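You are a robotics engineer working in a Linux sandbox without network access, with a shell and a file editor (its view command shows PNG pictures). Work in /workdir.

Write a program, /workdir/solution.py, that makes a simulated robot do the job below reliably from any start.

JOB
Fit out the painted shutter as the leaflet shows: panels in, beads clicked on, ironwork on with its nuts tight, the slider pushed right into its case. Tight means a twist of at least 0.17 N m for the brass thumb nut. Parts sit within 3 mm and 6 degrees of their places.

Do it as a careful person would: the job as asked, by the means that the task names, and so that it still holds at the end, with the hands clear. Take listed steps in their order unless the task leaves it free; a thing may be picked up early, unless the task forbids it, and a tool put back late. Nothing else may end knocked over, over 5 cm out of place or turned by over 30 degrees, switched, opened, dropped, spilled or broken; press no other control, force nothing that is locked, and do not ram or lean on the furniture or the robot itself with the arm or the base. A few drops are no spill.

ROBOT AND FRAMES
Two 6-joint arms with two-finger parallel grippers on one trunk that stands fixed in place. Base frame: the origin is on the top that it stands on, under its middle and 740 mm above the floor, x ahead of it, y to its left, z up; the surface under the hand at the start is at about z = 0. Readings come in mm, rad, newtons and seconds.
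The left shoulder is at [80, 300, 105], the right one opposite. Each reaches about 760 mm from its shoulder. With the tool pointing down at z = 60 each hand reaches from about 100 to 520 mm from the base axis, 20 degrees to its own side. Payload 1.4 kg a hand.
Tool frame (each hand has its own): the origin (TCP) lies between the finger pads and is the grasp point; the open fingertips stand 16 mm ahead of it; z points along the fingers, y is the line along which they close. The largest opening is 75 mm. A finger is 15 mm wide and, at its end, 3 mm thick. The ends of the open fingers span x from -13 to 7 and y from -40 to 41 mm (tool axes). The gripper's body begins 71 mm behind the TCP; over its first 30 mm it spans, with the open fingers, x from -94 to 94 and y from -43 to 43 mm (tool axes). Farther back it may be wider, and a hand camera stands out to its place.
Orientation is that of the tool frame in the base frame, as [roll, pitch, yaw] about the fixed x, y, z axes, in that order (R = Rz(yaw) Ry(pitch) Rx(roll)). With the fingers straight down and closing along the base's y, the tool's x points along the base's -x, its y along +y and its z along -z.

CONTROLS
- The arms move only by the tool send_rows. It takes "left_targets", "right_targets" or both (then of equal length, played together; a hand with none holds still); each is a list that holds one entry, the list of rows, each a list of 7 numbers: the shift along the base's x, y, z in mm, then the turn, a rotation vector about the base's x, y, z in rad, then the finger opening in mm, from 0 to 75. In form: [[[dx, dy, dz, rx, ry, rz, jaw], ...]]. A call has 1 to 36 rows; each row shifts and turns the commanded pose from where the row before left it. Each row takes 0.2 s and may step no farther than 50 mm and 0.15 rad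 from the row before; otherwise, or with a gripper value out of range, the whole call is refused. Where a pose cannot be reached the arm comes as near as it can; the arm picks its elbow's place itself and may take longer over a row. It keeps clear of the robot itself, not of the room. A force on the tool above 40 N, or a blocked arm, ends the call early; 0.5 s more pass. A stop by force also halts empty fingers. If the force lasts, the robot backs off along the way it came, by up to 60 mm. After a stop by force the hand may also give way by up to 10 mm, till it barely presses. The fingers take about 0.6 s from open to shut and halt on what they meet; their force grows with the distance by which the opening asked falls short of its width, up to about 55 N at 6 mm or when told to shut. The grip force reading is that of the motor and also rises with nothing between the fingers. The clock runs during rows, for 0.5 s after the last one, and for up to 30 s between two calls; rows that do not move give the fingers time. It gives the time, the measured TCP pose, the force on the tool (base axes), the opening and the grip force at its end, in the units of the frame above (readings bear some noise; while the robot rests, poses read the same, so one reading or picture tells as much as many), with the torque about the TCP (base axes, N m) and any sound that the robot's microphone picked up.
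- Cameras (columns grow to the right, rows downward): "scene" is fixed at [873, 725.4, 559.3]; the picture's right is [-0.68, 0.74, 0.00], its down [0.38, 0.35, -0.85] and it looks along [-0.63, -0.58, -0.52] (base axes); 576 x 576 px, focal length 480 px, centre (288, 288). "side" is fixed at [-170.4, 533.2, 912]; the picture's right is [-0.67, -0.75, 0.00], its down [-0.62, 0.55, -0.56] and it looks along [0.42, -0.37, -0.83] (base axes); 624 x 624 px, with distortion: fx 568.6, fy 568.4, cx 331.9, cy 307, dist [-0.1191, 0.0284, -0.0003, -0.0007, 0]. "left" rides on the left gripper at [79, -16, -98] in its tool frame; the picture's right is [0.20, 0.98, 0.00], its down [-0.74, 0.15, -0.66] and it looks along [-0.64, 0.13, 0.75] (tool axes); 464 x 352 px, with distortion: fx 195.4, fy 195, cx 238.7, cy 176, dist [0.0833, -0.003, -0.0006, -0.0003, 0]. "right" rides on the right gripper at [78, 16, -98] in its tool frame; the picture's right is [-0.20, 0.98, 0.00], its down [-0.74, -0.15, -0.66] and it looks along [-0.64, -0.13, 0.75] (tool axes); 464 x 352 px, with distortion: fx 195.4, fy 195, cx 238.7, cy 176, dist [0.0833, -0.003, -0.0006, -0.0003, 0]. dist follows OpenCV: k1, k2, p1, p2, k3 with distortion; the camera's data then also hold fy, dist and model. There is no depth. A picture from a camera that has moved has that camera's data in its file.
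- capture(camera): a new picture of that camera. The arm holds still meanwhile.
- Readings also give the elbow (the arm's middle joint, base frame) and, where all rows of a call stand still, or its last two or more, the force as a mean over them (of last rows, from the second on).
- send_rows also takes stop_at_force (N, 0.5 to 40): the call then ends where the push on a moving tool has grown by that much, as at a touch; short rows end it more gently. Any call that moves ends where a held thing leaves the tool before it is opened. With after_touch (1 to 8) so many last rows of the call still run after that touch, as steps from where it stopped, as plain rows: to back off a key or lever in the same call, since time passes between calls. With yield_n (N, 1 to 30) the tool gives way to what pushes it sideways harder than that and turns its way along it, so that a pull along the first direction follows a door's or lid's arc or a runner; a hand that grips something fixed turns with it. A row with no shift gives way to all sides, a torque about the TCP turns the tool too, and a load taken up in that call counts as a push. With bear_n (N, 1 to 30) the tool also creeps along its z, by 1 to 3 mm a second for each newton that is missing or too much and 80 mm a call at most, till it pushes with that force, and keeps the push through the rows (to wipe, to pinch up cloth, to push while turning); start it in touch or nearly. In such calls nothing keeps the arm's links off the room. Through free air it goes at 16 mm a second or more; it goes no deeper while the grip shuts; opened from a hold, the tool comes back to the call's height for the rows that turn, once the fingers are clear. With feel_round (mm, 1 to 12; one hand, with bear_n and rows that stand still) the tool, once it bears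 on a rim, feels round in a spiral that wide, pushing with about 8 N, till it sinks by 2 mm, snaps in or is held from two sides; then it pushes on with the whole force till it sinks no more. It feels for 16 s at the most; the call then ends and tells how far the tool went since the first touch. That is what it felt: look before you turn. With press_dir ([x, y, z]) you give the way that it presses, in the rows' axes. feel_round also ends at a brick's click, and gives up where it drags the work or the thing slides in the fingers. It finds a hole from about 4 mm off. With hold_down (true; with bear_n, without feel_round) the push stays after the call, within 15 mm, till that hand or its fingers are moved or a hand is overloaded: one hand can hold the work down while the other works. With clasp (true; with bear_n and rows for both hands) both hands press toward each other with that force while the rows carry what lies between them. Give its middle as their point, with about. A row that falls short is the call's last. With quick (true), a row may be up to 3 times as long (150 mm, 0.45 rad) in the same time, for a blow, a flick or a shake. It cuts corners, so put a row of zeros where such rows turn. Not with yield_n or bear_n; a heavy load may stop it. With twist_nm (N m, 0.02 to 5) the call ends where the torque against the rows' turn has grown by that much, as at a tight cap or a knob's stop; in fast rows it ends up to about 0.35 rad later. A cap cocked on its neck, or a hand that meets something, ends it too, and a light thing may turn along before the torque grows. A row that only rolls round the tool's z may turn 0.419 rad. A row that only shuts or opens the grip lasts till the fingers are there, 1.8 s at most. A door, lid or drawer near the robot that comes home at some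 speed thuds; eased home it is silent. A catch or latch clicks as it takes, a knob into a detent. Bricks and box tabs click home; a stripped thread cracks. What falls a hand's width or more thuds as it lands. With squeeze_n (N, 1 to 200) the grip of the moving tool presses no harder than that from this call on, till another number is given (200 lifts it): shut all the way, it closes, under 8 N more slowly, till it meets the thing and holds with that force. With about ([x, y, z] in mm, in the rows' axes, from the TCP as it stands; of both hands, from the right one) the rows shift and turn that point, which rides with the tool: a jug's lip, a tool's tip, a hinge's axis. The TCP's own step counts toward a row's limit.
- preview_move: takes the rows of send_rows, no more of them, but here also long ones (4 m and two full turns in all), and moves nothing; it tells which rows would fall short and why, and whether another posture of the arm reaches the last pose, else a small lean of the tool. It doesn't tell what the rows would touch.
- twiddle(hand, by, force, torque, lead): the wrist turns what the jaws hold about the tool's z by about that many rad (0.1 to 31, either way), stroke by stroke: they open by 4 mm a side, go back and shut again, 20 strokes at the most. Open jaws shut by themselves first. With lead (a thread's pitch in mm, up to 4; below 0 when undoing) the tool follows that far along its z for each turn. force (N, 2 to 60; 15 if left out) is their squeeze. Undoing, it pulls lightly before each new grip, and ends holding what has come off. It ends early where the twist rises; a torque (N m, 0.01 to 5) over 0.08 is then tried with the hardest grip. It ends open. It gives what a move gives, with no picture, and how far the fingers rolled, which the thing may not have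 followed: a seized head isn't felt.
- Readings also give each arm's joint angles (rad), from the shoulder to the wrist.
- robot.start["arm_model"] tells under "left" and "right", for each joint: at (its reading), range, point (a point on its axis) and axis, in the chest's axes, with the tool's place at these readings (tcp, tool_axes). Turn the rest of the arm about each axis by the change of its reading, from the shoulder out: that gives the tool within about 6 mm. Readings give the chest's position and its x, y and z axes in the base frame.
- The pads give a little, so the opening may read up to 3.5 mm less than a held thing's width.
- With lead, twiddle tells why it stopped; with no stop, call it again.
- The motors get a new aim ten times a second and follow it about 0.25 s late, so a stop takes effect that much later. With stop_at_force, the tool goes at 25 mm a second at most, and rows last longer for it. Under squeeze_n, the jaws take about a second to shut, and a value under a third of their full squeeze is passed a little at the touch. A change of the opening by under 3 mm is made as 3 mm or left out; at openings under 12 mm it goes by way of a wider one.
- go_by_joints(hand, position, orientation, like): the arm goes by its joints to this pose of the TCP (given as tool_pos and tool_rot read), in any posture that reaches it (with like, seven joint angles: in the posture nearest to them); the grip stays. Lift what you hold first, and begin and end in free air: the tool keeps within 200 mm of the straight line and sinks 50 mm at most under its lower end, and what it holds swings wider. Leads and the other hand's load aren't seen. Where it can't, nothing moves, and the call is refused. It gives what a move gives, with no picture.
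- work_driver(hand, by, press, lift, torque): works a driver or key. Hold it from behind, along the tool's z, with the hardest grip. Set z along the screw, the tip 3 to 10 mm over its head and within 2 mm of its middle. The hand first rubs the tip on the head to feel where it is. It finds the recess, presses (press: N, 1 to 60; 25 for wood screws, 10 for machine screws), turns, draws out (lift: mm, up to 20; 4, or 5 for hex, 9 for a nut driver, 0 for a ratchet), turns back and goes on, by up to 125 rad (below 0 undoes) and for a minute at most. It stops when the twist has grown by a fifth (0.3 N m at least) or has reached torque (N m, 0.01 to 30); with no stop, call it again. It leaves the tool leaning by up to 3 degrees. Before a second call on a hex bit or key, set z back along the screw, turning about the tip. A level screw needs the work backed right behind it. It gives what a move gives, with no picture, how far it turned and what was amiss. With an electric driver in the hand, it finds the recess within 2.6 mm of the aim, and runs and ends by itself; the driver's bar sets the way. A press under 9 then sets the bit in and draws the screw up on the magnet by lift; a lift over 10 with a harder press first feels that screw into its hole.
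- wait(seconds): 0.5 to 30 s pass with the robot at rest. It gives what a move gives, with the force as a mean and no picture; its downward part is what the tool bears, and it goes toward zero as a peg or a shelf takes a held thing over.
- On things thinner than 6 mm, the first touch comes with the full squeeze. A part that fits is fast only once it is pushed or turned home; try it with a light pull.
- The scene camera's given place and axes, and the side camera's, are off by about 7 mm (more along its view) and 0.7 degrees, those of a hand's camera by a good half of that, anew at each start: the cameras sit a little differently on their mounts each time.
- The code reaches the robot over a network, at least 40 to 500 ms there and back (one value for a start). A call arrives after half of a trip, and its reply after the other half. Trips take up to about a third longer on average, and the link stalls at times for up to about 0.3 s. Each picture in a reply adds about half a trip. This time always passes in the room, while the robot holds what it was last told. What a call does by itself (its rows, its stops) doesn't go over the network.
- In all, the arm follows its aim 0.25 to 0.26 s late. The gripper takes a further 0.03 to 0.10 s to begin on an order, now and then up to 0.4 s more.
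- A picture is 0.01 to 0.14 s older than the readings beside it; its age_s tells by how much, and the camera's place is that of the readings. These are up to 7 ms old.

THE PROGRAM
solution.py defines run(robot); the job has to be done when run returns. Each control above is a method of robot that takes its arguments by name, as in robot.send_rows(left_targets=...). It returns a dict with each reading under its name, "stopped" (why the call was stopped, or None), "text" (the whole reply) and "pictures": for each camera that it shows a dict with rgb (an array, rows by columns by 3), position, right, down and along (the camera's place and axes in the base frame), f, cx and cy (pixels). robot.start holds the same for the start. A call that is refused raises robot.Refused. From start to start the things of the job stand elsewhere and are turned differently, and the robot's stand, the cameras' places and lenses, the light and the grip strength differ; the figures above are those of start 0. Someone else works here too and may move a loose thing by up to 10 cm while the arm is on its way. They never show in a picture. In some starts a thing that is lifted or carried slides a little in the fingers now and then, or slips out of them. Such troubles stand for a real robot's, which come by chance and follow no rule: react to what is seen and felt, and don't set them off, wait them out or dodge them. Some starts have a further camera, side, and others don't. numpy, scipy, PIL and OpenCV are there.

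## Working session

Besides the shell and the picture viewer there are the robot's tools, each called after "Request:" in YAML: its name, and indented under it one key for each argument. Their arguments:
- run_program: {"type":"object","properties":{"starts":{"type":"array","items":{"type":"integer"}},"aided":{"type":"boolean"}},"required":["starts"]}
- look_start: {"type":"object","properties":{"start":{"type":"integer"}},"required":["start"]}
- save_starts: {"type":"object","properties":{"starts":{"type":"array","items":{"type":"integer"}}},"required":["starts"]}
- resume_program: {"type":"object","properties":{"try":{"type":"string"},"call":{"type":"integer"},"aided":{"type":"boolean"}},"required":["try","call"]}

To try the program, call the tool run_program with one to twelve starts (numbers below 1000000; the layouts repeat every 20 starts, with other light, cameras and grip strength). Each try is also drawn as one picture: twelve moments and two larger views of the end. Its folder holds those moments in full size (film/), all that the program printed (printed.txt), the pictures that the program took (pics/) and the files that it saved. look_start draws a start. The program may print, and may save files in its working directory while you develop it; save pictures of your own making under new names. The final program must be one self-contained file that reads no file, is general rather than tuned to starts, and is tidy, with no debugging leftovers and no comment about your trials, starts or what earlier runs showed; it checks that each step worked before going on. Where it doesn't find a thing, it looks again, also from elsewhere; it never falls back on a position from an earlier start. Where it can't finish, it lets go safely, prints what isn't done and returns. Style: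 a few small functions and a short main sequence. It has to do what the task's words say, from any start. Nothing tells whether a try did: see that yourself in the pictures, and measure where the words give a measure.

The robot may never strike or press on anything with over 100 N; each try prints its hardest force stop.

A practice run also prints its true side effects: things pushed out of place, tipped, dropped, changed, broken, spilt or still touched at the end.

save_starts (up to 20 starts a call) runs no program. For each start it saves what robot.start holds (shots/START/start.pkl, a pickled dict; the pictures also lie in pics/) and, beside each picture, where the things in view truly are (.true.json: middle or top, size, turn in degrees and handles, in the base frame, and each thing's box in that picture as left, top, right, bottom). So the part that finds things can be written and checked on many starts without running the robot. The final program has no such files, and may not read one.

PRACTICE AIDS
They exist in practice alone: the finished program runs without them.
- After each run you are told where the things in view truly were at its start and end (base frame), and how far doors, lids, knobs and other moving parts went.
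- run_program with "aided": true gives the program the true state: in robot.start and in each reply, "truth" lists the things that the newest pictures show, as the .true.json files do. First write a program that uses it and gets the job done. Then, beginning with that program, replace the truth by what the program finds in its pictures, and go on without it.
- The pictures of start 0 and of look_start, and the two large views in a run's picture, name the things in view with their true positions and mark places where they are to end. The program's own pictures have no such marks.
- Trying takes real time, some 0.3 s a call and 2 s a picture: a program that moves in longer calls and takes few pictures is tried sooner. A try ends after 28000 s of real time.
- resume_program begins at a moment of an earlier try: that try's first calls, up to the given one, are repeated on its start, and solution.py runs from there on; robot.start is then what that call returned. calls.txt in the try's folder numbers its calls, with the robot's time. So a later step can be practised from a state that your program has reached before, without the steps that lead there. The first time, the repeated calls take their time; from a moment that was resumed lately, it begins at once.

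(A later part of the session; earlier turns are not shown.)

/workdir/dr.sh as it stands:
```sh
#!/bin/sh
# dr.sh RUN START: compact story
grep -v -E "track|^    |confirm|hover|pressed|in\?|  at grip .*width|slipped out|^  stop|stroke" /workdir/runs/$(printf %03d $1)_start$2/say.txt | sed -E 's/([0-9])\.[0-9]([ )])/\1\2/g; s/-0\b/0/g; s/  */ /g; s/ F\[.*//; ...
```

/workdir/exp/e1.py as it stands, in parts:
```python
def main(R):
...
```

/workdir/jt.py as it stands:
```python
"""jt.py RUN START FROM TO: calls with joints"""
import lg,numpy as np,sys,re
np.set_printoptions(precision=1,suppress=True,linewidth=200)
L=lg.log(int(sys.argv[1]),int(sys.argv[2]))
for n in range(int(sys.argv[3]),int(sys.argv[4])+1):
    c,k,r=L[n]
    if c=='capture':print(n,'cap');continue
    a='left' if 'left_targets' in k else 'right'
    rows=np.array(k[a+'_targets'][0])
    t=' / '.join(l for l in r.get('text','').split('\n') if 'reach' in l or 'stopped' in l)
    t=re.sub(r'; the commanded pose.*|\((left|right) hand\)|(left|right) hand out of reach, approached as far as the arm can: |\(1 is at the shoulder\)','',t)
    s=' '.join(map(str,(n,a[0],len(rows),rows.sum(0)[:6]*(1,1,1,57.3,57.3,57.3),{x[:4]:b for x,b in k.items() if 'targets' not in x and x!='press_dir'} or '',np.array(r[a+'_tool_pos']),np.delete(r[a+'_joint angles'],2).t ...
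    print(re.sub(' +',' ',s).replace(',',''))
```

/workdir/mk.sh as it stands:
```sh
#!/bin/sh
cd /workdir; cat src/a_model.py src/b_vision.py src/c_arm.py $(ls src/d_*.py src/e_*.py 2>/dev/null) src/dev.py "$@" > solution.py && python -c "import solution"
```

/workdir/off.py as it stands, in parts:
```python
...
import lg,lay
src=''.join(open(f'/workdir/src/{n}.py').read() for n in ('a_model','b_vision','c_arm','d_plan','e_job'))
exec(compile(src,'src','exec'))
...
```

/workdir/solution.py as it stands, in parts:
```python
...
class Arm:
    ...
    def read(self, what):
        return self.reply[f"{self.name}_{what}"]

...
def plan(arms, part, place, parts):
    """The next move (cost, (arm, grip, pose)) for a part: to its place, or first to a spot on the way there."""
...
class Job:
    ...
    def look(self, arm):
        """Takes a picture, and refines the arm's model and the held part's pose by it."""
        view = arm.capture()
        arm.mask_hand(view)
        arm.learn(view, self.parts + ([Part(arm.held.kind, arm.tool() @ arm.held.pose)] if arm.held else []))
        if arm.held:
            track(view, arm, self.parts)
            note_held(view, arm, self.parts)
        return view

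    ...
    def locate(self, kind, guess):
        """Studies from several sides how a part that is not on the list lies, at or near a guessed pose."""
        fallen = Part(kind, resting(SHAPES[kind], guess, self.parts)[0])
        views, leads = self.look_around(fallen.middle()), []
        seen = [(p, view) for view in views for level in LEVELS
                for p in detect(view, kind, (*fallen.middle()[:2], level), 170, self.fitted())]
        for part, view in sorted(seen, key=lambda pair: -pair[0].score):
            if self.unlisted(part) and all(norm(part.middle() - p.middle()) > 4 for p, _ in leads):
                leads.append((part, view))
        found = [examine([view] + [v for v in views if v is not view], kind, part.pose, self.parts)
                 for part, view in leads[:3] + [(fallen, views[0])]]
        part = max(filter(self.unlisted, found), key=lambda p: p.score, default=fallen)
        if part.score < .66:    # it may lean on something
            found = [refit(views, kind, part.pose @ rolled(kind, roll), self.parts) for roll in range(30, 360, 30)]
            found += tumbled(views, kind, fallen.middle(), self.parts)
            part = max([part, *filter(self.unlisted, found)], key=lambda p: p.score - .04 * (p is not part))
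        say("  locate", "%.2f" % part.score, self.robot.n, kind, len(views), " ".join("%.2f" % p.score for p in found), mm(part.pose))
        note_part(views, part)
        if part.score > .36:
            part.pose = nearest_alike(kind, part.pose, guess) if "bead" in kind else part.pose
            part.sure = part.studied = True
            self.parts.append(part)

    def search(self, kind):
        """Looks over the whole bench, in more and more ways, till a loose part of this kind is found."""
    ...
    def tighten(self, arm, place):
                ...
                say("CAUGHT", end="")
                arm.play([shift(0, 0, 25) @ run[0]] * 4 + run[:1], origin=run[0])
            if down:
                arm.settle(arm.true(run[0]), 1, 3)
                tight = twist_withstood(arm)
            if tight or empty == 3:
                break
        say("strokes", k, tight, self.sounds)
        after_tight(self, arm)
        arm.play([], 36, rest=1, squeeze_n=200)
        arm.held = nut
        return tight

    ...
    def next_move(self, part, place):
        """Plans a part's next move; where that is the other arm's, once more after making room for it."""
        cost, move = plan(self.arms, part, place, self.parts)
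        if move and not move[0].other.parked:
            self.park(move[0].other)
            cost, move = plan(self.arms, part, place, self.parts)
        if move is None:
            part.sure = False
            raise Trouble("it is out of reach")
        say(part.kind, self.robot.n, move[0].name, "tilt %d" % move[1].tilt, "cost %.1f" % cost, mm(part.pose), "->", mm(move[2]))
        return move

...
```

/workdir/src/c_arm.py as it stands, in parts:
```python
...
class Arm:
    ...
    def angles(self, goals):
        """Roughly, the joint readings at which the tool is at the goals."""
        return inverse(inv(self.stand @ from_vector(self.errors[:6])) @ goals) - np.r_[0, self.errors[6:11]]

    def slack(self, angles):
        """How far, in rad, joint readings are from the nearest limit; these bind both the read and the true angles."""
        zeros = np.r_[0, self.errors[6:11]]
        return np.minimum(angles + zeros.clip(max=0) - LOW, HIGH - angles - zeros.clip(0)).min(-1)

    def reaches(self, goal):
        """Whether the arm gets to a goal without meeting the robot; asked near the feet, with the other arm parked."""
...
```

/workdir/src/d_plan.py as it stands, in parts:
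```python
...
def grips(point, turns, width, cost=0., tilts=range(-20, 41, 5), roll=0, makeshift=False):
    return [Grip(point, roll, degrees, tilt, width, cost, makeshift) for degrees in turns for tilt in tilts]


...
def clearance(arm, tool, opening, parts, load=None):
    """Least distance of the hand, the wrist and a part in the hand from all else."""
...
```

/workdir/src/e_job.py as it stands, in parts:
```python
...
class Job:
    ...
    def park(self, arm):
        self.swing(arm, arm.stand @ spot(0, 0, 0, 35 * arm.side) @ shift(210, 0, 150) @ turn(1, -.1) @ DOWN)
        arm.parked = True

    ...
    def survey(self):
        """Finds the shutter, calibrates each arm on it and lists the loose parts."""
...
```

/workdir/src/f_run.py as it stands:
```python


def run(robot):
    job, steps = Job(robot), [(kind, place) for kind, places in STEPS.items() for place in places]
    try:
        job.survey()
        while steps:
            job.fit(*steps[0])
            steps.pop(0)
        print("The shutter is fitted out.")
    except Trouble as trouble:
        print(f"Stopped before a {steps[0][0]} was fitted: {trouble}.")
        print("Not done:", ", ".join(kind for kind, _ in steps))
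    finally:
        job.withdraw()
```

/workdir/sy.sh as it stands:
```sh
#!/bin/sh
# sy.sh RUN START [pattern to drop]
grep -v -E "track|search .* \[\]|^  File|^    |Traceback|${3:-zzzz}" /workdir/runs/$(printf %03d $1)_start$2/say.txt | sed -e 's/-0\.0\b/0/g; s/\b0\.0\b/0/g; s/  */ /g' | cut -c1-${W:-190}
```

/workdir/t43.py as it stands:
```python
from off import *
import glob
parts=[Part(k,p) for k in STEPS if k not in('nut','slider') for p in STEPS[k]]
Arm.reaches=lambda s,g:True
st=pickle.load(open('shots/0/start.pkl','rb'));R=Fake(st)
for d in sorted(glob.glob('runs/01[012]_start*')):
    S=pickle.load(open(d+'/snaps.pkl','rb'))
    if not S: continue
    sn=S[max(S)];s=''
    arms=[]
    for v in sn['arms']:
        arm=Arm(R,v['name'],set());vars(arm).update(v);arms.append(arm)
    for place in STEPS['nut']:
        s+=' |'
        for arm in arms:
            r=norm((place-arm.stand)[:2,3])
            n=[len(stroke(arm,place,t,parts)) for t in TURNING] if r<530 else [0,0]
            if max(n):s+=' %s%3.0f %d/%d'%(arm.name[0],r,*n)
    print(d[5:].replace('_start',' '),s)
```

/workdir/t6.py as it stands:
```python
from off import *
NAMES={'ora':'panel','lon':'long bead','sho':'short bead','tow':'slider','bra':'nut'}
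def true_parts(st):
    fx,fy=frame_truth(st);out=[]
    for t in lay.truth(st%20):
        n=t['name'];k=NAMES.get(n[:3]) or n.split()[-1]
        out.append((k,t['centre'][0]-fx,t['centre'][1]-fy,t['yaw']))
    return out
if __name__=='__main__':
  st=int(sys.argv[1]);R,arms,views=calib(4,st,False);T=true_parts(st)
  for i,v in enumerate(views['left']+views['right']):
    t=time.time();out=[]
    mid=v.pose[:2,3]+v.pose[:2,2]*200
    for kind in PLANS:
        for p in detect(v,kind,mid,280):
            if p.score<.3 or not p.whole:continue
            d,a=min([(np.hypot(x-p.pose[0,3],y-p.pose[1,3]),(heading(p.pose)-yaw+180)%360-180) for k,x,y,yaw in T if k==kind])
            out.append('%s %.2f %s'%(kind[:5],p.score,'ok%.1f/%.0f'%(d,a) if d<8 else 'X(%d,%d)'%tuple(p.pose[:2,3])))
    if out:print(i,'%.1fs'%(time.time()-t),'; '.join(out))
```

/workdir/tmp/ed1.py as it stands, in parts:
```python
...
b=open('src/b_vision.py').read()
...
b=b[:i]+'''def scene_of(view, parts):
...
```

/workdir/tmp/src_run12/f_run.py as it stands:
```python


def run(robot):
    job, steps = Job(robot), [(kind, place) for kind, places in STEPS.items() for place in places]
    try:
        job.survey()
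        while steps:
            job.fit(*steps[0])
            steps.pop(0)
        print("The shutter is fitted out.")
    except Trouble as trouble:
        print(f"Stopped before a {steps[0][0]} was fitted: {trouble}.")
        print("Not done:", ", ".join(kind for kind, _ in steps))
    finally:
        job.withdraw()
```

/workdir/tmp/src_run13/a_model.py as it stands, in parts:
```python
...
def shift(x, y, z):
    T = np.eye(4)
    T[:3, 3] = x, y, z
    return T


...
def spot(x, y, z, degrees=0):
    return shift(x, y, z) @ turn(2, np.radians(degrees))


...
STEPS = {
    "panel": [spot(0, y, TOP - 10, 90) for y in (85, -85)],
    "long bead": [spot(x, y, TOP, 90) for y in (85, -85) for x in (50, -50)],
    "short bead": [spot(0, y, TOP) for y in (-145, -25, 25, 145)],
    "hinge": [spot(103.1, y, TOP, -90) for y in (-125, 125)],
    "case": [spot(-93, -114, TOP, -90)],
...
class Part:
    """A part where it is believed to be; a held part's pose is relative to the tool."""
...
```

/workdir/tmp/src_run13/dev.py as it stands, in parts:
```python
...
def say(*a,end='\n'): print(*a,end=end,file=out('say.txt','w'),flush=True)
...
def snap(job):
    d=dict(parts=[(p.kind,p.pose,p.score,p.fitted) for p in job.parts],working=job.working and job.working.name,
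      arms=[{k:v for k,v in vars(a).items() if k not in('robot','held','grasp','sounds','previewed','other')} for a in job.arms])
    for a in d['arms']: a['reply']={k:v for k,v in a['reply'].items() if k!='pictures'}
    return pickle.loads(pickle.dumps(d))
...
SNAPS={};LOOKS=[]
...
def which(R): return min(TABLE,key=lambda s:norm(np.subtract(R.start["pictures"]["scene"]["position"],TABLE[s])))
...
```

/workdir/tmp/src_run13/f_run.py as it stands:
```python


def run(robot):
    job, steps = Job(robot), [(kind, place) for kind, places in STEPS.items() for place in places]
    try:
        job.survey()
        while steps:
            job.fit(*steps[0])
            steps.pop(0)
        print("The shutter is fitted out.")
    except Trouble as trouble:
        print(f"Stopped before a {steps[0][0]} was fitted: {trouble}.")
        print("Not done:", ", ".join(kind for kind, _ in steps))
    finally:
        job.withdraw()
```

```bash
cd /workdir && sed -i "s|%d/%d'|%d/%d/%d'|" t43.py && python t43.py | cut -d'|' -f1,3,4 | grep -E "^01. (3|18|38|11|15|19) "
cat > fin.py <<'E'
"""Builds the final solution: python fin.py [OUT]"""
import ast,sys,re
src=''.join(open(f'/workdir/src/{n}.py').read() for n in ('a_model','b_vision','c_arm','d_plan','e_job','f_run'))
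DEV=('say','note_held','note_part','after_tight')
def dev(n):
    if isinstance(n,ast.Expr) and isinstance(n.value,ast.Call) and getattr(n.value.func,'id','') in DEV: return True
    return isinstance(n,ast.If) and not n.orelse and all(dev(b) for b in n.body)
drop=set()
for n in ast.walk(ast.parse(src)):
    if isinstance(n,ast.stmt) and dev(n): drop|=set(range(n.lineno,n.end_lineno+1))
s='\n'.join(l for i,l in enumerate(src.split('\n'),1) if i not in drop)
s=s.replace('cost, move = plan(','_, move = plan(')
s=re.sub(r'\n{4,}','\n\n\n',s).rstrip()+'\n'
assert not re.search(r'\b(say|mm|brief)\(|robot\.n\b',s)
open(sys.argv[1] if len(sys.argv)>1 else '/workdir/solution.py','w').write(s)
print(len(s.split('\n')),'lines, longest',max(map(len,s.split('\n'))))
E
python fin.py tmp/final.py; python -m pyflakes tmp/final.py; python fin.py && (timeout 560 python -u mock.py 18 > tmp/m.txt 2>&1; tail -5 tmp/m.txt)
```

```text
010 11  | l382 32/30/28 r472 27/25/25 | l135 13/11/9 
010 15  | l434 30/26/25 r415 28/26/25 | l120 11/9/5 
010 18  | l467 0/24/24 r453 0/21/23 | l167 17/12/9 
010 19  | l502 0/1/17 r434 33/27/26 | l184 33/30/12 
010 3  | l458 0/16/21 r475 0/24/24 | l176 33/14/11 
012 38  | l478 0/24/24 r460 0/21/23 | l180 33/14/10 
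1687 lines, longest 130
1687 lines, longest 130
The shutter is fitted out.
left over: [] time 696.0000000000213 previews 373
python3.13: No module named pyflakes
```

```bash
cd /workdir && cat > exp/e12a.py <<'E'
_fit=Job.fit
def fit(job,kind,place):
    if not SNAPS: say('start',which(job.robot),'missing',[k for k in STEPS if sum(p.kind==k for p in job.parts)<len(STEPS[k])],' '.join('%s%.2f'%(p.kind[:2],p.score) for p in job.parts))
    SNAPS[job.robot.n]=snap(job)
    try: return _fit(job,kind,place)
    except Trouble as t: say('FAILED',kind,t);raise
Job.fit=fit
E
cat > mkd.sh <<'E'
#!/bin/sh
cd /workdir; sed 's/^def run(/def main(/' src/f_run.py > exp/e12b.py; ./mk.sh exp/e12a.py exp/e12b.py "$@"
E
chmod +x mkd.sh; ./mkd.sh
```

```text
(no output)
```

Request:
run_program:
  starts: [51,43,55,42,45,50]

```text
start 51: the program ran to its end; ended at 2167 s after 2294 calls; force stops 0; side effects: none; picture: runs/014_start51/film.png
truly, at the start (base frame, mm): orange shutter panel middle [169.0, 566.0, 20.0], turned 136.0 degrees; orange shutter panel middle [311.0, 547.0, 20.0], turned -90.0 degrees; black shutter hinge middle [456.0, 567.0, 17.0], turned 59.0 degrees; black shutter hinge middle [424.0, 452.0, 17.0], turned -2.0 degrees; black bow handle middle [462.0, 270.0, 31.0], turned -90.0 degrees; black tower bolt case middle [462.0, 61.0, 18.0], turned -90.0 degrees; tower bolt slider middle [436.0, -173.0, 26.0], turned -91.0 degrees; long teal bead strip middle [252.0, -140.0, 16.0], turned -90.0 degrees; long teal bead strip middle [300.0, -140.0, 16.0], turned -90.0 degrees; long teal bead strip middle [348.0, -140.0, 16.0], turned -90.0 degrees; long teal bead strip middle [396.0, -140.0, 16.0], turned -90.0 degrees; short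 teal bead strip middle [163.0, 448.0, 16.0], turned -91.0 degrees; short teal bead strip middle [189.0, 408.0, 16.0], turned -90.0 degrees; short teal bead strip middle [311.0, 455.0, 16.0], turned -90.0 degrees; short teal bead strip middle [311.0, 408.0, 16.0], turned -90.0 degrees; brass thumb nut middle [181.0, -235.0, 19.0], turned 159.0 degrees
truly, at the end (base frame, mm): orange shutter panel middle [276.0, 80.0, 38.0], turned 90.0 degrees; orange shutter panel middle [276.0, 250.0, 38.0], turned -90.0 degrees; black shutter hinge middle [380.0, 290.0, 45.0], turned -90.0 degrees; black shutter hinge middle [380.0, 40.0, 45.0], turned -90.0 degrees; black bow handle middle [183.0, 260.0, 59.0], turned 90.0 degrees; black tower bolt case middle [183.0, 51.0, 46.0], turned -90.0 degrees; tower bolt slider middle [183.0, 15.0, 58.0], turned -90.0 degrees; long teal bead strip middle [227.0, 250.0, 44.0], turned -90.0 degrees; long teal bead strip middle [326.0, 80.0, 44.0], turned -90.0 degrees; long teal bead strip middle [327.0, 251.0, 44.0], turned -90.0 degrees; long teal bead strip middle [226.0, 80.0, 44.0], turned -90.0 degrees; short teal bead strip middle [277.0, 310.0, 44.0], turned -90.0 degrees; short teal bead strip middle [277.0, 140.0, 44.0], turned -90.0 degrees; short teal bead strip middle [277.0, 190.0, 44.0], turned -90.0 degrees; short teal bead strip middle [276.0, 20.0, 44.0], turned -90.0 degrees; brass thumb nut middle [184.0, 340.0, 51.0], turned 147.0 degrees
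The shutter is fitted out.

start 43: the program ran to its end; ended at 2661 s after 2325 calls; force stops 0; side effects: none; picture: runs/014_start43/film.png
truly, at the start (base frame, mm): orange shutter panel middle [241.0, 449.0, 20.0], turned -7.0 degrees; orange shutter panel middle [361.0, 497.0, 20.0], turned -90.0 degrees; black shutter hinge middle [522.0, 512.0, 17.0], turned 76.0 degrees; black shutter hinge middle [482.0, 402.0, 17.0], turned -90.0 degrees; black bow handle middle [512.0, 220.0, 31.0], turned -90.0 degrees; black tower bolt case middle [506.0, -73.0, 18.0], turned -85.0 degrees; tower bolt slider middle [510.0, -262.0, 26.0], turned -87.0 degrees; long teal bead strip middle [302.0, -190.0, 16.0], turned -90.0 degrees; long teal bead strip middle [350.0, -190.0, 16.0], turned -90.0 degrees; long teal bead strip middle [398.0, -190.0, 16.0], turned -90.0 degrees; long teal bead strip middle [446.0, -190.0, 16.0], turned -90.0 degrees; short teal bead strip middle [156.0, 298.0, 12.0], turned -29.0 degrees; short teal bead strip middle [239.0, 358.0, 16.0], turned -90.0 degrees; short teal bead strip middle [437.0, 560.0, 16.0], turned 14.0 degrees; short teal bead strip middle [361.0, 358.0, 16.0], turned -90.0 degrees; brass thumb nut middle [219.0, -271.0, 19.0], turned -87.0 degrees
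truly, at the end (base frame, mm): orange shutter panel middle [328.0, 200.0, 38.0], turned -90.0 degrees; orange shutter panel middle [327.0, 30.0, 38.0], turned 90.0 degrees; black shutter hinge middle [431.0, 240.0, 45.0], turned -90.0 degrees; black shutter hinge middle [430.0, -10.0, 45.0], turned -90.0 degrees; black bow handle middle [234.0, 211.0, 59.0], turned -90.0 degrees; black tower bolt case middle [234.0, 2.0, 46.0], turned -90.0 degrees; tower bolt slider middle [234.0, -35.0, 58.0], turned -90.0 degrees; long teal bead strip middle [277.0, 200.0, 44.0], turned -90.0 degrees; long teal bead strip middle [377.0, 30.0, 44.0], turned -90.0 degrees; long teal bead strip middle [377.0, 200.0, 44.0], turned -90.0 degrees; long teal bead strip middle [277.0, 30.0, 44.0], turned -90.0 degrees; short teal bead strip middle [327.0, 260.0, 44.0], turned -91.0 degrees; short teal bead strip middle [327.0, 90.0, 44.0], turned -91.0 degrees; short teal bead strip middle [327.0, 140.0, 44.0], turned 89.0 degrees; short teal bead strip middle [327.0, -30.0, 44.0], turned -90.0 degrees; brass thumb nut middle [234.0, 290.0, 51.0], turned -18.0 degrees
The shutter is fitted out.

start 55: the program ran to its end; ended at 4123 s after 4259 calls; force stops 0; side effects: none; picture: runs/014_start55/film.png
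truly, at the start (base frame, mm): orange shutter panel middle [176.0, 522.0, 20.0], turned 70.0 degrees; orange shutter panel middle [311.0, 497.0, 20.0], turned -90.0 degrees; black shutter hinge middle [432.0, 510.0, 17.0], turned -90.0 degrees; black shutter hinge middle [452.0, 404.0, 17.0], turned -169.0 degrees; black bow handle middle [462.0, 220.0, 31.0], turned -90.0 degrees; black tower bolt case middle [462.0, 11.0, 18.0], turned -90.0 degrees; tower bolt slider middle [462.0, -202.0, 26.0], turned -90.0 degrees; long teal bead strip middle [252.0, -190.0, 16.0], turned -90.0 degrees; long teal bead strip middle [300.0, -190.0, 16.0], turned -90.0 degrees; long teal bead strip middle [348.0, -190.0, 16.0], turned -90.0 degrees; long teal bead strip middle [396.0, -190.0, 16.0], turned -90.0 degrees; short teal bead strip middle [189.0, 405.0, 16.0], turned -90.0 degrees; short teal bead strip middle [189.0, 358.0, 16.0], turned -90.0 degrees; short teal bead strip middle [224.0, 646.0, 7.0], turned 46.0 degrees; short teal bead strip middle [311.0, 358.0, 16.0], turned -90.0 degrees; brass thumb nut middle [174.0, -252.0, 19.0], turned -166.0 degrees
truly, at the end (base frame, mm): orange shutter panel middle [277.0, 30.0, 38.0], turned -90.0 degrees; orange shutter panel middle [278.0, 200.0, 38.0], turned -90.0 degrees; black shutter hinge middle [381.0, 240.0, 45.0], turned -90.0 degrees; black shutter hinge middle [380.0, -10.0, 45.0], turned -90.0 degrees; black bow handle middle [184.0, 210.0, 59.0], turned 90.0 degrees; black tower bolt case middle [183.0, 1.0, 46.0], turned -90.0 degrees; tower bolt slider middle [462.0, -202.0, 26.0], turned -90.0 degrees; long teal bead strip middle [227.0, 200.0, 44.0], turned -90.0 degrees; long teal bead strip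 middle [227.0, 30.0, 44.0], turned -90.0 degrees; long teal bead strip middle [327.0, 200.0, 44.0], turned -90.0 degrees; long teal bead strip middle [327.0, 30.0, 44.0], turned -90.0 degrees; short teal bead strip middle [277.0, 140.0, 44.0], turned -90.0 degrees; short teal bead strip middle [277.0, 90.0, 44.0], turned -90.0 degrees; short teal bead strip middle [277.0, 260.0, 44.0], turned -91.0 degrees; short teal bead strip middle [277.0, -30.0, 44.0], turned -91.0 degrees; brass thumb nut middle [365.0, 240.0, 51.0], turned -32.0 degrees
Stopped before a nut was fitted: it was not found.
Not done: nut, nut, nut, slider

start 42: the program ran to its end; ended at 2252 s after 1750 calls; force stops 0; side effects: none; picture: runs/014_start42/film.png
truly, at the start (base frame, mm): orange shutter panel middle [239.0, 447.0, 20.0], turned -90.0 degrees; orange shutter panel middle [361.0, 447.0, 20.0], turned -90.0 degrees; black shutter hinge middle [490.0, 493.0, 17.0], turned -97.0 degrees; black shutter hinge middle [476.0, 370.0, 17.0], turned 118.0 degrees; black bow handle middle [501.0, 170.0, 31.0], turned 99.0 degrees; black tower bolt case middle [512.0, -39.0, 18.0], turned -90.0 degrees; tower bolt slider middle [504.0, -242.0, 26.0], turned 69.0 degrees; long teal bead strip middle [302.0, -240.0, 16.0], turned -90.0 degrees; long teal bead strip middle [350.0, -240.0, 16.0], turned -90.0 degrees; long teal bead strip middle [398.0, -240.0, 16.0], turned -90.0 degrees; long teal bead strip middle [446.0, -240.0, 16.0], turned -90.0 degrees; short teal bead strip middle [219.0, 331.0, 16.0], turned 17.0 degrees; short teal bead strip middle [164.0, 187.0, 9.0], turned -153.0 degrees; short teal bead strip middle [361.0, 355.0, 16.0], turned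 -90.0 degrees; short teal bead strip middle [350.0, 306.0, 16.0], turned 83.0 degrees; brass thumb nut middle [247.0, -307.0, 19.0], turned -143.0 degrees
truly, at the end (base frame, mm): orange shutter panel middle [326.0, -19.0, 38.0], turned 90.0 degrees; orange shutter panel middle [327.0, 150.0, 38.0], turned 90.0 degrees; black shutter hinge middle [431.0, 191.0, 45.0], turned -90.0 degrees; black shutter hinge middle [429.0, -59.0, 45.0], turned -90.0 degrees; black bow handle middle [235.0, 160.0, 59.0], turned -90.0 degrees; black tower bolt case middle [234.0, -49.0, 46.0], turned -90.0 degrees; tower bolt slider middle [233.0, -85.0, 58.0], turned -90.0 degrees; long teal bead strip middle [277.0, 151.0, 44.0], turned -90.0 degrees; long teal bead strip middle [377.0, -20.0, 44.0], turned -90.0 degrees; long teal bead strip middle [377.0, 150.0, 44.0], turned -90.0 degrees; long teal bead strip middle [277.0, -19.0, 44.0], turned -90.0 degrees; short teal bead strip middle [327.0, 91.0, 44.0], turned -90.0 degrees; short teal bead strip middle [327.0, -79.0, 44.0], turned -90.0 degrees; short teal bead strip middle [327.0, 211.0, 44.0], turned -91.0 degrees; short teal bead strip middle [327.0, 41.0, 44.0], turned 90.0 degrees; brass thumb nut middle [415.0, 190.0, 51.0], turned -108.0 degrees
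The shutter is fitted out.

start 45: the program ran to its end; ended at 2025 s after 1314 calls; force stops 0; side effects: none; picture: runs/014_start45/film.png
truly, at the start (base frame, mm): orange shutter panel middle [222.0, 189.0, 20.0], turned 86.0 degrees; orange shutter panel middle [354.0, 164.0, 20.0], turned -6.0 degrees; black shutter hinge middle [494.0, 147.0, 17.0], turned 81.0 degrees; black shutter hinge middle [482.0, 52.0, 17.0], turned -90.0 degrees; black bow handle middle [512.0, -130.0, 31.0], turned -90.0 degrees; black tower bolt case middle [512.0, -339.0, 18.0], turned -90.0 degrees; tower bolt slider middle [512.0, -552.0, 26.0], turned -90.0 degrees; long teal bead strip middle [302.0, -540.0, 16.0], turned -90.0 degrees; long teal bead strip middle [350.0, -540.0, 16.0], turned -90.0 degrees; long teal bead strip middle [398.0, -540.0, 16.0], turned -90.0 degrees; long teal bead strip middle [446.0, -540.0, 16.0], turned -90.0 degrees; short teal bead strip middle [239.0, 55.0, 16.0], turned -90.0 degrees; short teal bead strip middle [167.0, -50.0, 13.0], turned 13.0 degrees; short teal bead strip middle [361.0, 55.0, 16.0], turned -90.0 degrees; short teal bead strip middle [261.0, 87.0, 16.0], turned -91.0 degrees; brass thumb nut middle [248.0, -612.0, 19.0], turned -41.0 degrees
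truly, at the end (base frame, mm): orange shutter panel middle [326.0, -320.0, 38.0], turned 90.0 degrees; orange shutter panel middle [327.0, -150.0, 38.0], turned -90.0 degrees; black shutter hinge middle [430.0, -109.0, 45.0], turned -90.0 degrees; black shutter hinge middle [429.0, -360.0, 45.0], turned -90.0 degrees; black bow handle middle [235.0, -140.0, 59.0], turned -90.0 degrees; black tower bolt case middle [233.0, -348.0, 46.0], turned -90.0 degrees; tower bolt slider middle [233.0, -385.0, 58.0], turned -90.0 degrees; long teal bead strip middle [277.0, -150.0, 44.0], turned 90.0 degrees; long teal bead strip middle [377.0, -320.0, 44.0], turned -90.0 degrees; long teal bead strip middle [377.0, -150.0, 44.0], turned 90.0 degrees; long teal bead strip middle [277.0, -320.0, 44.0], turned -90.0 degrees; short teal bead strip middle [327.0, -210.0, 44.0], turned -90.0 degrees; short teal bead strip middle [327.0, -380.0, 44.0], turned -89.0 degrees; short teal bead strip middle [327.0, -260.0, 44.0], turned -90.0 degrees; short teal bead strip middle [327.0, -90.0, 44.0], turned -90.0 degrees; brass thumb nut middle [415.0, -110.0, 51.0], turned 25.0 degrees
The shutter is fitted out.

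start 50: the program ran to its end; ended at 2089 s after 1197 calls; force stops 0; side effects: none; picture: runs/014_start50/film.png
truly, at the start (base frame, mm): orange shutter panel middle [211.0, 363.0, 20.0], turned 123.0 degrees; orange shutter panel middle [363.0, 426.0, 19.0], turned 66.0 degrees; black shutter hinge middle [479.0, 346.0, 17.0], turned 84.0 degrees; black shutter hinge middle [482.0, 252.0, 17.0], turned -90.0 degrees; black bow handle middle [512.0, 89.0, 31.0], turned -89.0 degrees; black tower bolt case middle [512.0, -139.0, 18.0], turned -90.0 degrees; tower bolt slider middle [512.0, -352.0, 26.0], turned -90.0 degrees; long teal bead strip middle [302.0, -340.0, 16.0], turned -90.0 degrees; long teal bead strip middle [350.0, -340.0, 16.0], turned -90.0 degrees; long teal bead strip middle [398.0, -340.0, 16.0], turned -90.0 degrees; long teal bead strip middle [446.0, -340.0, 16.0], turned -90.0 degrees; short teal bead strip middle [200.0, 236.0, 16.0], turned 65.0 degrees; short teal bead strip middle [124.0, 111.0, 7.0], turned -157.0 degrees; short teal bead strip middle [361.0, 255.0, 16.0], turned -90.0 degrees; short teal bead strip middle [361.0, 208.0, 16.0], turned -90.0 degrees; brass thumb nut middle [216.0, -440.0, 19.0], turned 58.0 degrees
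truly, at the end (base frame, mm): orange shutter panel middle [327.0, 50.0, 38.0], turned 90.0 degrees; orange shutter panel middle [327.0, -120.0, 38.0], turned -90.0 degrees; black shutter hinge middle [430.0, 91.0, 45.0], turned -91.0 degrees; black shutter hinge middle [430.0, -159.0, 45.0], turned -90.0 degrees; black bow handle middle [235.0, 60.0, 59.0], turned -90.0 degrees; black tower bolt case middle [234.0, -149.0, 46.0], turned -90.0 degrees; tower bolt slider middle [234.0, -185.0, 58.0], turned -90.0 degrees; long teal bead strip middle [277.0, 50.0, 44.0], turned -90.0 degrees; long teal bead strip middle [377.0, -120.0, 44.0], turned -90.0 degrees; long teal bead strip middle [377.0, 50.0, 44.0], turned -90.0 degrees; long teal bead strip middle [277.0, -120.0, 44.0], turned -90.0 degrees; short teal bead strip middle [327.0, 110.0, 44.0], turned 90.0 degrees; short teal bead strip middle [327.0, -180.0, 44.0], turned 91.0 degrees; short teal bead strip middle [327.0, -10.0, 44.0], turned -90.0 degrees; short teal bead strip middle [327.0, -60.0, 44.0], turned -90.0 degrees; brass thumb nut middle [234.0, 141.0, 51.0], turned 121.0 degrees
The shutter is fitted out.
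```

```bash
cd /workdir; for s in 51 43 55 42 45 50; do echo "== $s: $(tail -1 runs/014_start$s/say.txt)"; grep -o -E "TROUBLE [0-9]+ [a-z ]*|ASTRAY|CAUGHT|mistrust|SLID" runs/014_start$s/say.txt | sed -E 's/TROUBLE [0-9]+ //' | sort | uniq -c | tr '\n' ';' | sed 's/  */ /g'; echo; done; W=130 ./dr.sh 14 55 | grep -n "^nut" | head -3;  W=130 ./dr.sh 14 55 | wc -l
```

```text
== 51: calls 1158 previews 1136 cpu 409 waited 2737 wall 3454 sim 2166.8 MB 160
 2 ASTRAY; 1 SLID; 2 it does not sit fast in its place ;
== 43: calls 1079 previews 1246 cpu 356 waited 2751 wall 3516 sim 2661.1 MB 160
 1 SLID; 1 mistrust;
== 55: calls 1316 previews 2943 cpu 1330 waited 2546 wall 4913 sim 4122.4 MB 160
 1 ASTRAY; 1 CAUGHT; 2 SLID; 2 it does not sit fast in its place ; 1 it lies otherwise than it seemed ;
== 42: calls 1060 previews 690 cpu 265 waited 2810 wall 3317 sim 2251.9 MB 161
 1 CAUGHT; 2 SLID; 1 it does not sit fast in its place ; 1 it slipped out of the fingers ; 3 mistrust; 1 the hand does not get to it ;
== 45: calls 1032 previews 282 cpu 203 waited 2638 wall 3049 sim 2024.7 MB 161
 1 it lies otherwise than it seemed ; 1 mistrust;
== 50: calls 1049 previews 148 cpu 242 waited 2892 wall 3291 sim 2089.2 MB 160
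 3 SLID; 1 it does not sit fast in its place ; 6 mistrust;
37:nut 482 left tilt 30 cost 4 (-103 -367 9 0 0 0) -> (88 125 39 0 0 160)
40:nut 551 left tilt 10 cost 1 (87 125 41 0 0 1) -> (88 125 39 0 0 0)
42:nut 573 right tilt 10 cost 1 (8 -405 9 0 0 0) -> (88 -125 39 0 0 60)
116
```

View /workdir/runs/014_start55/film.png

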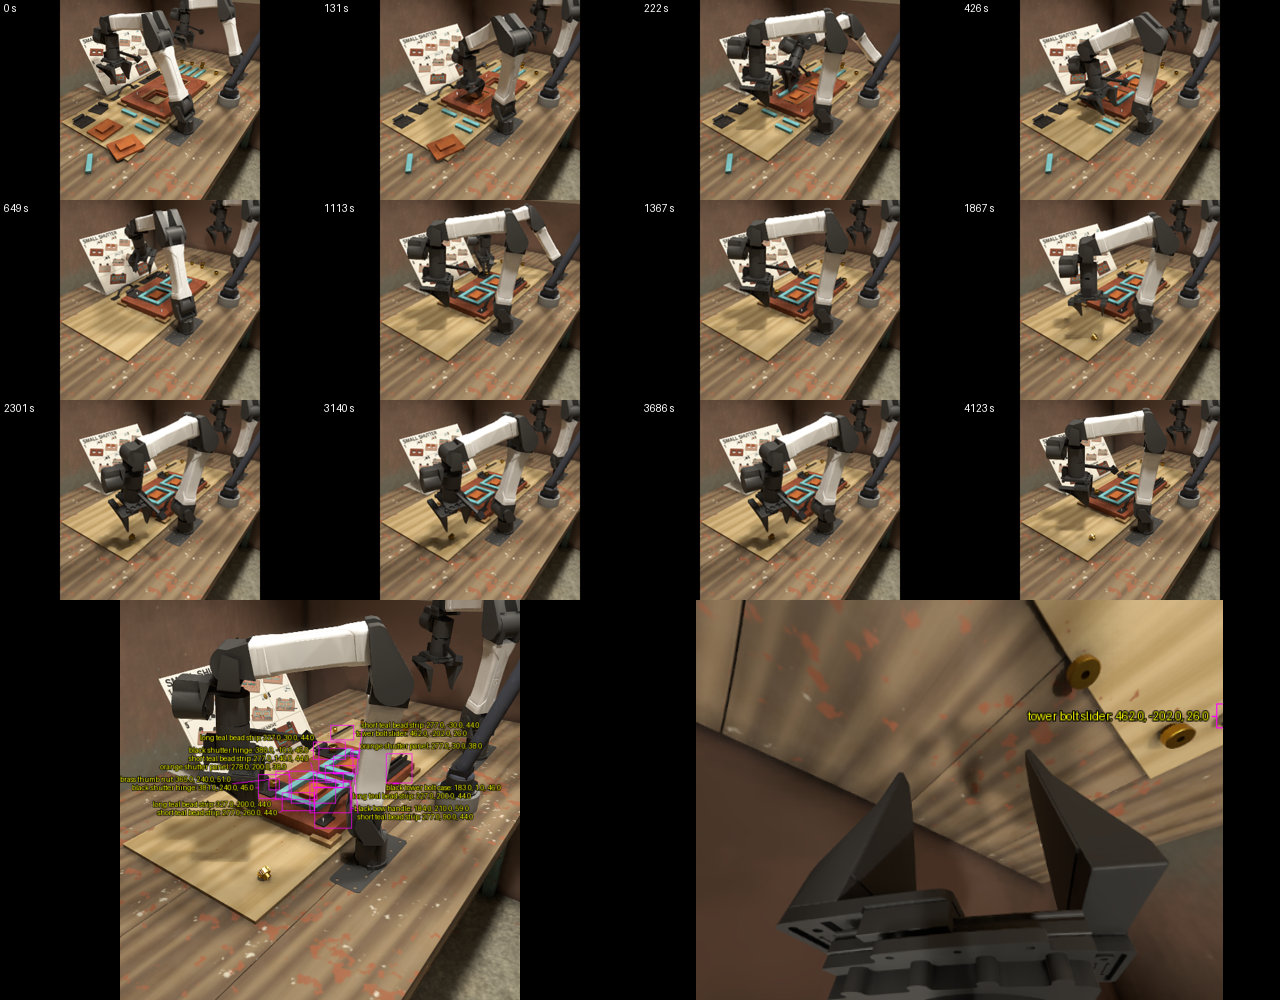

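```bash
cd /workdir && W=200 ./sy.sh 14 55 'confirm|hover' | sed -n '/^nut 482/,$p' | sed -E 's/(locate [0-9.]+ [0-9]+ [a-z ]+[0-9]) [0-9. ]*/\1 /' | head -60
```

```text
nut 482 left tilt 30 cost 4.0 (-103.5 -367.2 9.0 0 0 0.4) -> (88.3 125.0 39.7 0 0 160.0)
 at grip (-0.3 0.1 -0.9 0.1 -0.2 0.1) width 22.8 (0 -0.2 -0.5 0.1 -0.1 0)
 in? 507 (0.5 -1.4 5.4 0 0.1 0) F[-1. -1.8 8. ] w22.6 
 stroke 29 1 [2][1][1][1][1][1][1][1][2][1]
 stop 10 -0.02 (0.8 0.5 -0.7 0.5 0.1 1.3) F[-0.4 0.6 -0.5] w22.6 row 5: the torque grew by the amount asked [1]0.02 0.02 0.01 0.08 [1]ASTRAY (-16.3 4.1 2.4 -0.8 -4.6 0.3) F[ 0.8 -0.5 0.7] w0.0 row 11:
strokes 12 False {''}
 TROUBLE 544 it does not sit fast in its place F[1.5 0.4 0.5] w75.0 
 locate 0.78 551 nut 3 (87.9 125.8 41.0 0.2 -0.2 1.5)
nut 551 left tilt 10 cost 1.4 (87.9 125.8 41.0 0.2 -0.2 1.5) -> (88.3 125.0 39.7 0 0 0)
 at grip (-0.3 -0.1 0.7 0 0 0) width 22.4 (-0.8 1.1 1.0 -0.2 0 0.5)
 in? 559 (-1.2 0.2 1.3 0.3 0 0.8) F[ 0.3 1.9 -0.3] w22.4 
 stroke 33 3 
 stop 0 -0.13 (0.5 1.4 2.4 -0.7 -0.1 -3.3) F[ 0.9 -0.9 1.3] w22.5 row 5: the torque grew by the amount asked [1]0.14 0.35 0.48 strokes 0 True {''}
 result 572 0.82 1.00 (-0.4 0.7 0.1 0 0 0)
nut 573 right tilt 10 cost 1.9 (8.6 -405.2 9.0 0 0 0.1) -> (88.3 -125.0 39.7 0 0 60.0)
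 at grip (0.1 1.1 0 0.2 -0.2 0.1) width 22.2 (-0.4 0.8 -0.3 0.1 -0.2 0.1)
 in? 597 (0.3 -0.2 5.0 -0.1 -0.3 0.2) F[-1.9 -1.4 6.5] w22.4 
 stroke 27 2 [4][2][1][1][1][1][1][1][1][1][2][1]
 stop 12 0.18 (0.4 -0.8 -0.7 0.1 -0.3 -1.6) F[0.1 0.2 0.3] w22.4 [1]0.12 0.11 0.21 0.22 0.23 0.28 0.30 strokes 12 True {''}
 result 638 0.78 1.00 (0.3 0.1 0.1 0 0 0)
nut 638 right tilt 0 cost 7.8 (88.1 -417.9 9.0 0 0 0.3) -> (-90.0 -240.0 9.0 0 0 0)
 at grip (0.1 0.6 0.6 0 0.1 0) width 22.8 (0.1 0.1 0.6 0.1 0 0.1)
 set down 654 (-0.2 -0.2 0.3 -0.1 0.2 -0.1) F[0.4 0.6 1.6] w22.8 row 1: FORCE
nut 659 left tilt 20 cost 14.6 (-90.2 -240.2 9.0 0 0 -0.1) -> (-93.0 175.0 39.7 0 0 140.0)
 at grip (-0.4 0.6 0.3 0 0.1 0.1) width 22.4 (-0.1 0.1 0.2 0.2 -0.1 0.1)
 in? 685 (-0.4 0.5 9.3 0.1 -0.2 0) F[-0.4 -0.5 9.5] w22.4 
 in? 686 (0.2 0.4 9.4 -0.6 0.5 -0.8) F[ 0.9 -1.4 10.1] w22.4 left hand out of reach, approached as far as the arm can: row 6 (row 6: joint 6 at its end (1 is at the shoulder); short by 0 mm and 0 rad)
 in? 688 (1.9 1.3 8.6 -0.3 0.1 -0.5) F[ 1.3 -0.3 9.1] w22.4 
 SLID (-1.3 -0.2 -2.3 0 0.1 0) 0.56 0.75
 in? 705 (-0.1 -0.3 10.3 -0.3 -0.3 -0.1) F[1.2 0.8 8.1] w22.4 
 in? 706 (0.4 -0.1 5.1 1.0 -1.4 0.4) F[-4.1 -2.4 8.3] w22.4 left hand out of reach, approached as far as the arm can: row 6 (row 6: joint 6 at its end (1 is at the shoulder); short by 0 mm and 0 rad) 
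 stroke 3 0 [6][2][1][0][1][1][1][1][0][1][0][1][1][0][1][1][1][0][0][1][1][1][1][1][1][1][1][1][1][1][1][1][2]CAUGHT (-0.5 1.3 -0.2 -0.4 -0.1 0.2) F[ 0.2 0.3 -0.1] w36.4 left hand out of reach, appro
strokes 33 False {''}
 TROUBLE 781 it does not sit fast in its place F[ 0.8 0.2 -0.1] w75.0 
 locate 0.76 786 nut 2 (-47.0 181.1 56.2 179.2 -4.1 -1.1)
nut 786 left tilt 30 cost 6.0 (-47.0 181.1 56.2 179.2 -4.1 -1.1) -> (-99.5 360.0 25.1 79.5 79.5 62.1)
 at grip (-0.4 -0.7 0.1 0.2 0.1 0.2) width 22.5 (-0.8 -0.4 -0.1 0.1 -0.1 0.2)
 set down 800 (0.8 5.5 -0.6 -1.3 0.3 -0.4) F[-4. 1.4 6.4] w22.5 row 1: FORCE
 locate 0.72 810 nut 3 (-107.4 355.1 14.5 45.8 50.2 87.2)
nut 810 left tilt 0 cost 5.5 (-107.4 355.1 14.5 45.8 50.2 87.2) -> (-98.7 360.0 15.6 48.3 48.3 80.3)
 at grip (0.1 0.4 -0.7 0.2 -0.1 0.5) width 22.4 (0.1 0.1 0 -0.2 0 0.5)
 set down 824 (-0.8 -0.7 -1.0 -0.1 0 -0.3) F[-0.6 -0.3 3.5] w22.4 row 1: FORCE
 locate 0.74 834 nut 3 (-100.0 358.3 14.5 48.3 49.5 85.3)
nut 834 left tilt 0 cost 5.4 (-100.0 358.3 14.5 48.3 49.5 85.3) -> (-98.7 360.0 15.6 48.3 48.3 80.3)
 at grip (0.5 0.4 0.5 -0.2 -0.3 0.2) width 22.4 (0.7 1.0 0.6 -0.2 -0.3 0.2)
 set down 847 (-0.3 -1.3 -1.3 0.1 0.2 -0.3) F[-1. -0.2 7.4] w22.4 
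 locate 0.70 857 nut 3 (-99.9 359.0 14.5 47.6 48.7 84.0)
nut 857 left tilt 0 cost 5.4 (-99.9 359.0 14.5 47.6 48.7 84.0) -> (-98.7 360.0 15.6 48.3 48.3 80.3)
 at grip (-0.2 0.5 0.3 -0.1 0 0.1) width 22.4 (-1.1 0.8 0 -0.1 -0.1 0)
 set down 873 (0.5 -1.0 -1.5 0 0.2 0.3) F[-0.6 0.1 1.6] w22.4 row 1: FORCE
 locate 0.71 883 nut 3 (-101.1 359.8 14.8 47.5 49.9 82.1)
nut 883 left tilt 0 cost 5.4 (-101.1 359.8 14.8 47.5 49.9 82.1) -> (-98.7 360.0 15.6 48.3 48.3 80.3)
 at grip (0.1 -0.2 0.3 0.1 0 -0.1) width 22.4 (-0.1 -0.5 -0.1 0.1 0.1 -0.3)
 set down 899 (-0.6 -1.7 0.6 -1.0 -0.2 -0.4) F[ 0.1 1.7 -0.2] w22.4 row 1: FORCE
 locate 0.75 909 nut 3 (-97.7 361.7 14.3 44.4 48.3 85.2)
nut 909 left tilt 0 cost 5.4 (-97.7 361.7 14.3 44.4 48.3 85.2) -> (-98.7 360.0 15.6 48.3 48.3 80.3)
 at grip (0.9 0.3 -0.5 -0.4 0.1 -0.1) width 22.8 (1.1 0.2 -0.4 -0.4 0 -0.5)
 set down 922 (-0.8 -0.8 1.4 -0.4 0 -0.2) F[-0.4 -0.1 0.3] w22.8 row 1: FORCE
 locate 0.69 932 nut 3 (-98.4 355.9 14.4 51.2 35.8 65.5)
nut 932 left tilt 0 cost 5.4 (-98.4 355.9 14.4 51.2 35.8 65.5) -> (-98.7 360.0 15.6 48.3 48.3 80.3)
```

```bash
cd /workdir && for s in 51 42 50 45; do echo == $s; W=250 ./sy.sh 14 $s 'hover' | grep -B3 TROUBLE | sed -E 's/(locate [0-9.]+ [0-9]+ [a-z ]+[0-9]) [0-9. ]*/\1 /' ; done
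```

```text
== 51
 stop 12 -0.01 (0.4 -0.1 1.4 0.2 -0.1 0.9) F[-1.2 -1.2 0.6] w22.6 row 4: the torque grew by the amount asked [2]-0.01 -0.02 0.00 -0.03 
 stop 13 -0.07 (0.1 -0.1 0.7 -1.1 0.4 -2.2) F[-0.2 -0.2 0. ] w22.6 row 4: the torque grew by the amount asked [1]0.06 0.03 0.05 0.04 [2][1]ASTRAY (-15.7 1.4 2.5 -0.8 -4.2 -1.3) F[0.8 0.3 0.3] w0.0 row 10: the held thing left the tool
strokes 16 False {''}
 TROUBLE 693 it does not sit fast in its place F[ 0.4 -0.1 0.6] w75.0 
--
 stroke 31 3 [4][2][2][1][0]
 stop 5 -0.06 (0.6 0.2 0.8 0.3 0.1 2.0) F[-0.2 -2.2 0. ] w22.8 row 8: the torque grew by the amount asked [1]0.01 -0.02 -0.01 0.00 [1][1][2][2][2]ASTRAY (-15.8 0.1 2.5 -0.2 -4.6 1.3) F[-0.5 -0.9 0.4] w0.0 row 12: the held thing left the tool
strokes 11 False {''}
 TROUBLE 1090 it does not sit fast in its place F[0.4 1.4 0. ] w75.0 
== 42
 confirm 186 0.82 (0.6 -1.5 -0.1 -0.1 0.1 0.3) 0.00
 confirm 188 0.77 (0.5 0.1 -0.2 -0.2 0 0.3) 0.00
 at grip (0.1 0.1 0.3 -0.1 0 0) width 17.0 (-0.2 0 0.7 -0.1 0 0)
 TROUBLE 196 it slipped out of the fingers F[0.8 1.7 0.1] w0.0 row 11: the held thing left the tool
--
 confirm 228 0.66 (0.3 -0.4 0.3 0.2 0.9 2.5) 0.00
 mistrust 0.50 0.44 0.35 [-0.1 -0.1 0.3]
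 confirm 230 0.54 (-0.4 -0.2 -0.5 -3.8 -0.7 -0.7) 0.00
 at grip (-1.0 -0.3 -17.1 0.6 -0.5 0.6) TROUBLE 238 the hand does not get to it F[-0.5 -0.9 -0.5] w26.2 left hand out of reach, approached as far as the arm can: row 1 (row 1: the arm would meet the robot's body; short by 17.0 mm and 0.017 rad)
--
 in? 872 (-0.3 -0.4 4.6 -1.3 1.5 -1.1) F[-2.7 -5.6 6.4] w22.3 went since the first touch: [-1.1, 1.4, -4.8]
 stroke 33 5 CAUGHT (14.7 -31.6 -5.6 6.8 3.1 -1.6) F[4.8 4.9 4.5] w36.7 
strokes 0 False {''}
 TROUBLE 881 it does not sit fast in its place F[-0.9 -1.4 -1.5] w75.0 
== 50
 in? 408 (1.3 0.1 -0.1 0.1 -0.9 0) F[-0.3 1.3 5.4] w14.8 
 result 414 0.32 1.00 (-0.2 -0.1 0.1 -0.1 0.1 -1.6)
 result 420 0.24 1.00 (0.1 -0.7 0.3 0.2 -0.1 -1.0)
 TROUBLE 420 it does not sit fast in its place F[-1.4 0.7 -0.1] w74.5 
== 45
 confirm 368 0.89 (-1.3 -0.8 0.8 0 -0.1 0.6) 0.00
 mistrust 0.53 0.54 0.43 [-2.7 -6. 3. ]
 confirm 370 0.22 (3.0 1.3 -0.2 -0.4 0 0.5) 0.00
 TROUBLE 370 it lies otherwise than it seemed F[ 0.1 -0.3 -0.5] w63.0 
```

```bash
cd /workdir && python jt.py 14 42 864 878 | cut -c1-200; cat > exp/e13.py <<'E'
def main(R):
    job=Job(R);job.survey()
    for a in job.arms:job.park(a)
    SNAPS[R.n]=snap(job)
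    parts=[Part(k,p) for k in STEPS if k not in('nut','slider') for p in STEPS[k]]
    texts={}
    for place in STEPS['nut']:
        for arm in job.arms:
            r=norm((place-arm.stand)[:2,3])
            if r>170:continue
            say(arm.name,'r %.0f'%r,place[:2,3])
            facing=spot(*place[:3, 3], np.degrees(np.arctan2(*(place - arm.stand)[1::-1, 3])))
            for tilt in range(-30,31,10):
                s=''
                for grip in grips((0, 0, 18), range(140, -141, -7), 24, tilts=[tilt]):
                    tool=facing@grip.pose
                    if arm.slack(arm.angles(shift(0,0,15)@tool))<.06:s+='j'
                    elif not arm.reaches(tool):s+='p'
                    elif clearance(arm,tool,34,parts)<1:s+='c'
                    else:s+='#'
                say('%3d'%tilt,s)
E
./mk.sh exp/e13.py
```

```text
864 r 2 [-0.5 -0.1 0.8 -0.1 -0.1 0.1] [231.1 94.6 89.9] [1.201 0.56 1.229 1.223 1.428 -1.237] F [-0.1 1.3 -0.7] 22.4 
865 cap
866 r 2 [-0.4 0.2 -3.4 -0.4 -0.4 0.1] [230. 94.6 86.3] [1.208 0.557 1.248 1.206 1.435 -1.237] F [0. 1.5 0.7] 22.4 
867 r 2 [ 0.7 0.2 0.2 -0.2 0.2 -0.1] [231.4 95.2 88.7] [1.204 0.559 1.237 1.213 1.435 -1.236] F [-0.5 -1.9 -1. ] 22.4 
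868 r 2 [-0.7 -0.4 -2.2 -0.4 0.1 0.1] [230.3 94.7 86.9] [1.208 0.567 1.229 1.223 1.436 -1.232] F [-0.6 -1.9 -1.2] 22.4 
869 r 1 [ 0.4 0.2 -4.4 0.3 -0. 0.1] {'stop': 12} [230.4 94.3 84.3] [1.206 0.565 1.241 1.213 1.436 -1.234] F [1. 2.4 6.1] 22.4 
870 r 1 [ 0.2 0.8 -9.1 0.3 -0. 0.1] {'stop': 14} [230.7 93.6 82.6] [1.206 0.553 1.269 1.187 1.436 -1.232] F [ 0. -0.6 18.1] 22.4 
871 r 6 [0. 0. 0. 0. 0. 0.] {'bear': 10} [230.7 93.8 83.1] [1.206 0.557 1.26 1.194 1.436 -1.234] F [-0.2 -1.4 9.3] 22.4 
872 r 6 [0. 0. 0. 0. 0. 0.] {'bear': 12 'feel': 3} [230.7 95.3 78.3] [1.21 0.602 1.206 1.236 1.443 -1.215] F [-2.7 -5.6 6.4] 22.3 
873 r 6 [0. 0. 0. 0. 0. 0.] {'bear': 1} [230.6 95.3 78.9] [1.21 0.607 1.197 1.246 1.443 -1.222] F [-2.1 -3.5 2.3] 22.3 
874 r 11 [ -0.9 -0.4 -3.6 11.3 7.4 -185.3] {'sque': 45 'twis': 0.5 'quic': True} [228.7 96.2 76.7] [1.155 0.613 1.194 1.375 1.778 1.948] F [-1.1 -2.1 3.5] 22.3 
875 r 13 [ 1.1 0.4 1.4 -11.3 -9.7 223.4] {'quic': True} [247.3 126. 82.2] [1.201 0.574 1.257 1.168 1.445 -1.915] F [4.8 4.9 4.5] 36.7 
876 r 1 [0. 0. 0. 0. 0. 0.] {'sque': 200} [247.3 125.9 82. ] [1.201 0.574 1.257 1.169 1.445 -1.913] F [4.6 4.7 4.3] 36.7 
877 r 1 [0. 0. 0. 0. 0. 0.] [247.3 125.9 82. ] [1.201 0.574 1.257 1.169 1.445 -1.913] F [5.3 4. 4.7] 36.7 
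878 r 2 [ 2.6 -2.9 19.6 -0. -0. 0. ] [235.9 99.1 93.5] [1.194 0.574 1.194 1.354 1.424 -1.934] F [-0.5 -1.2 -0.7] 36.4 
```

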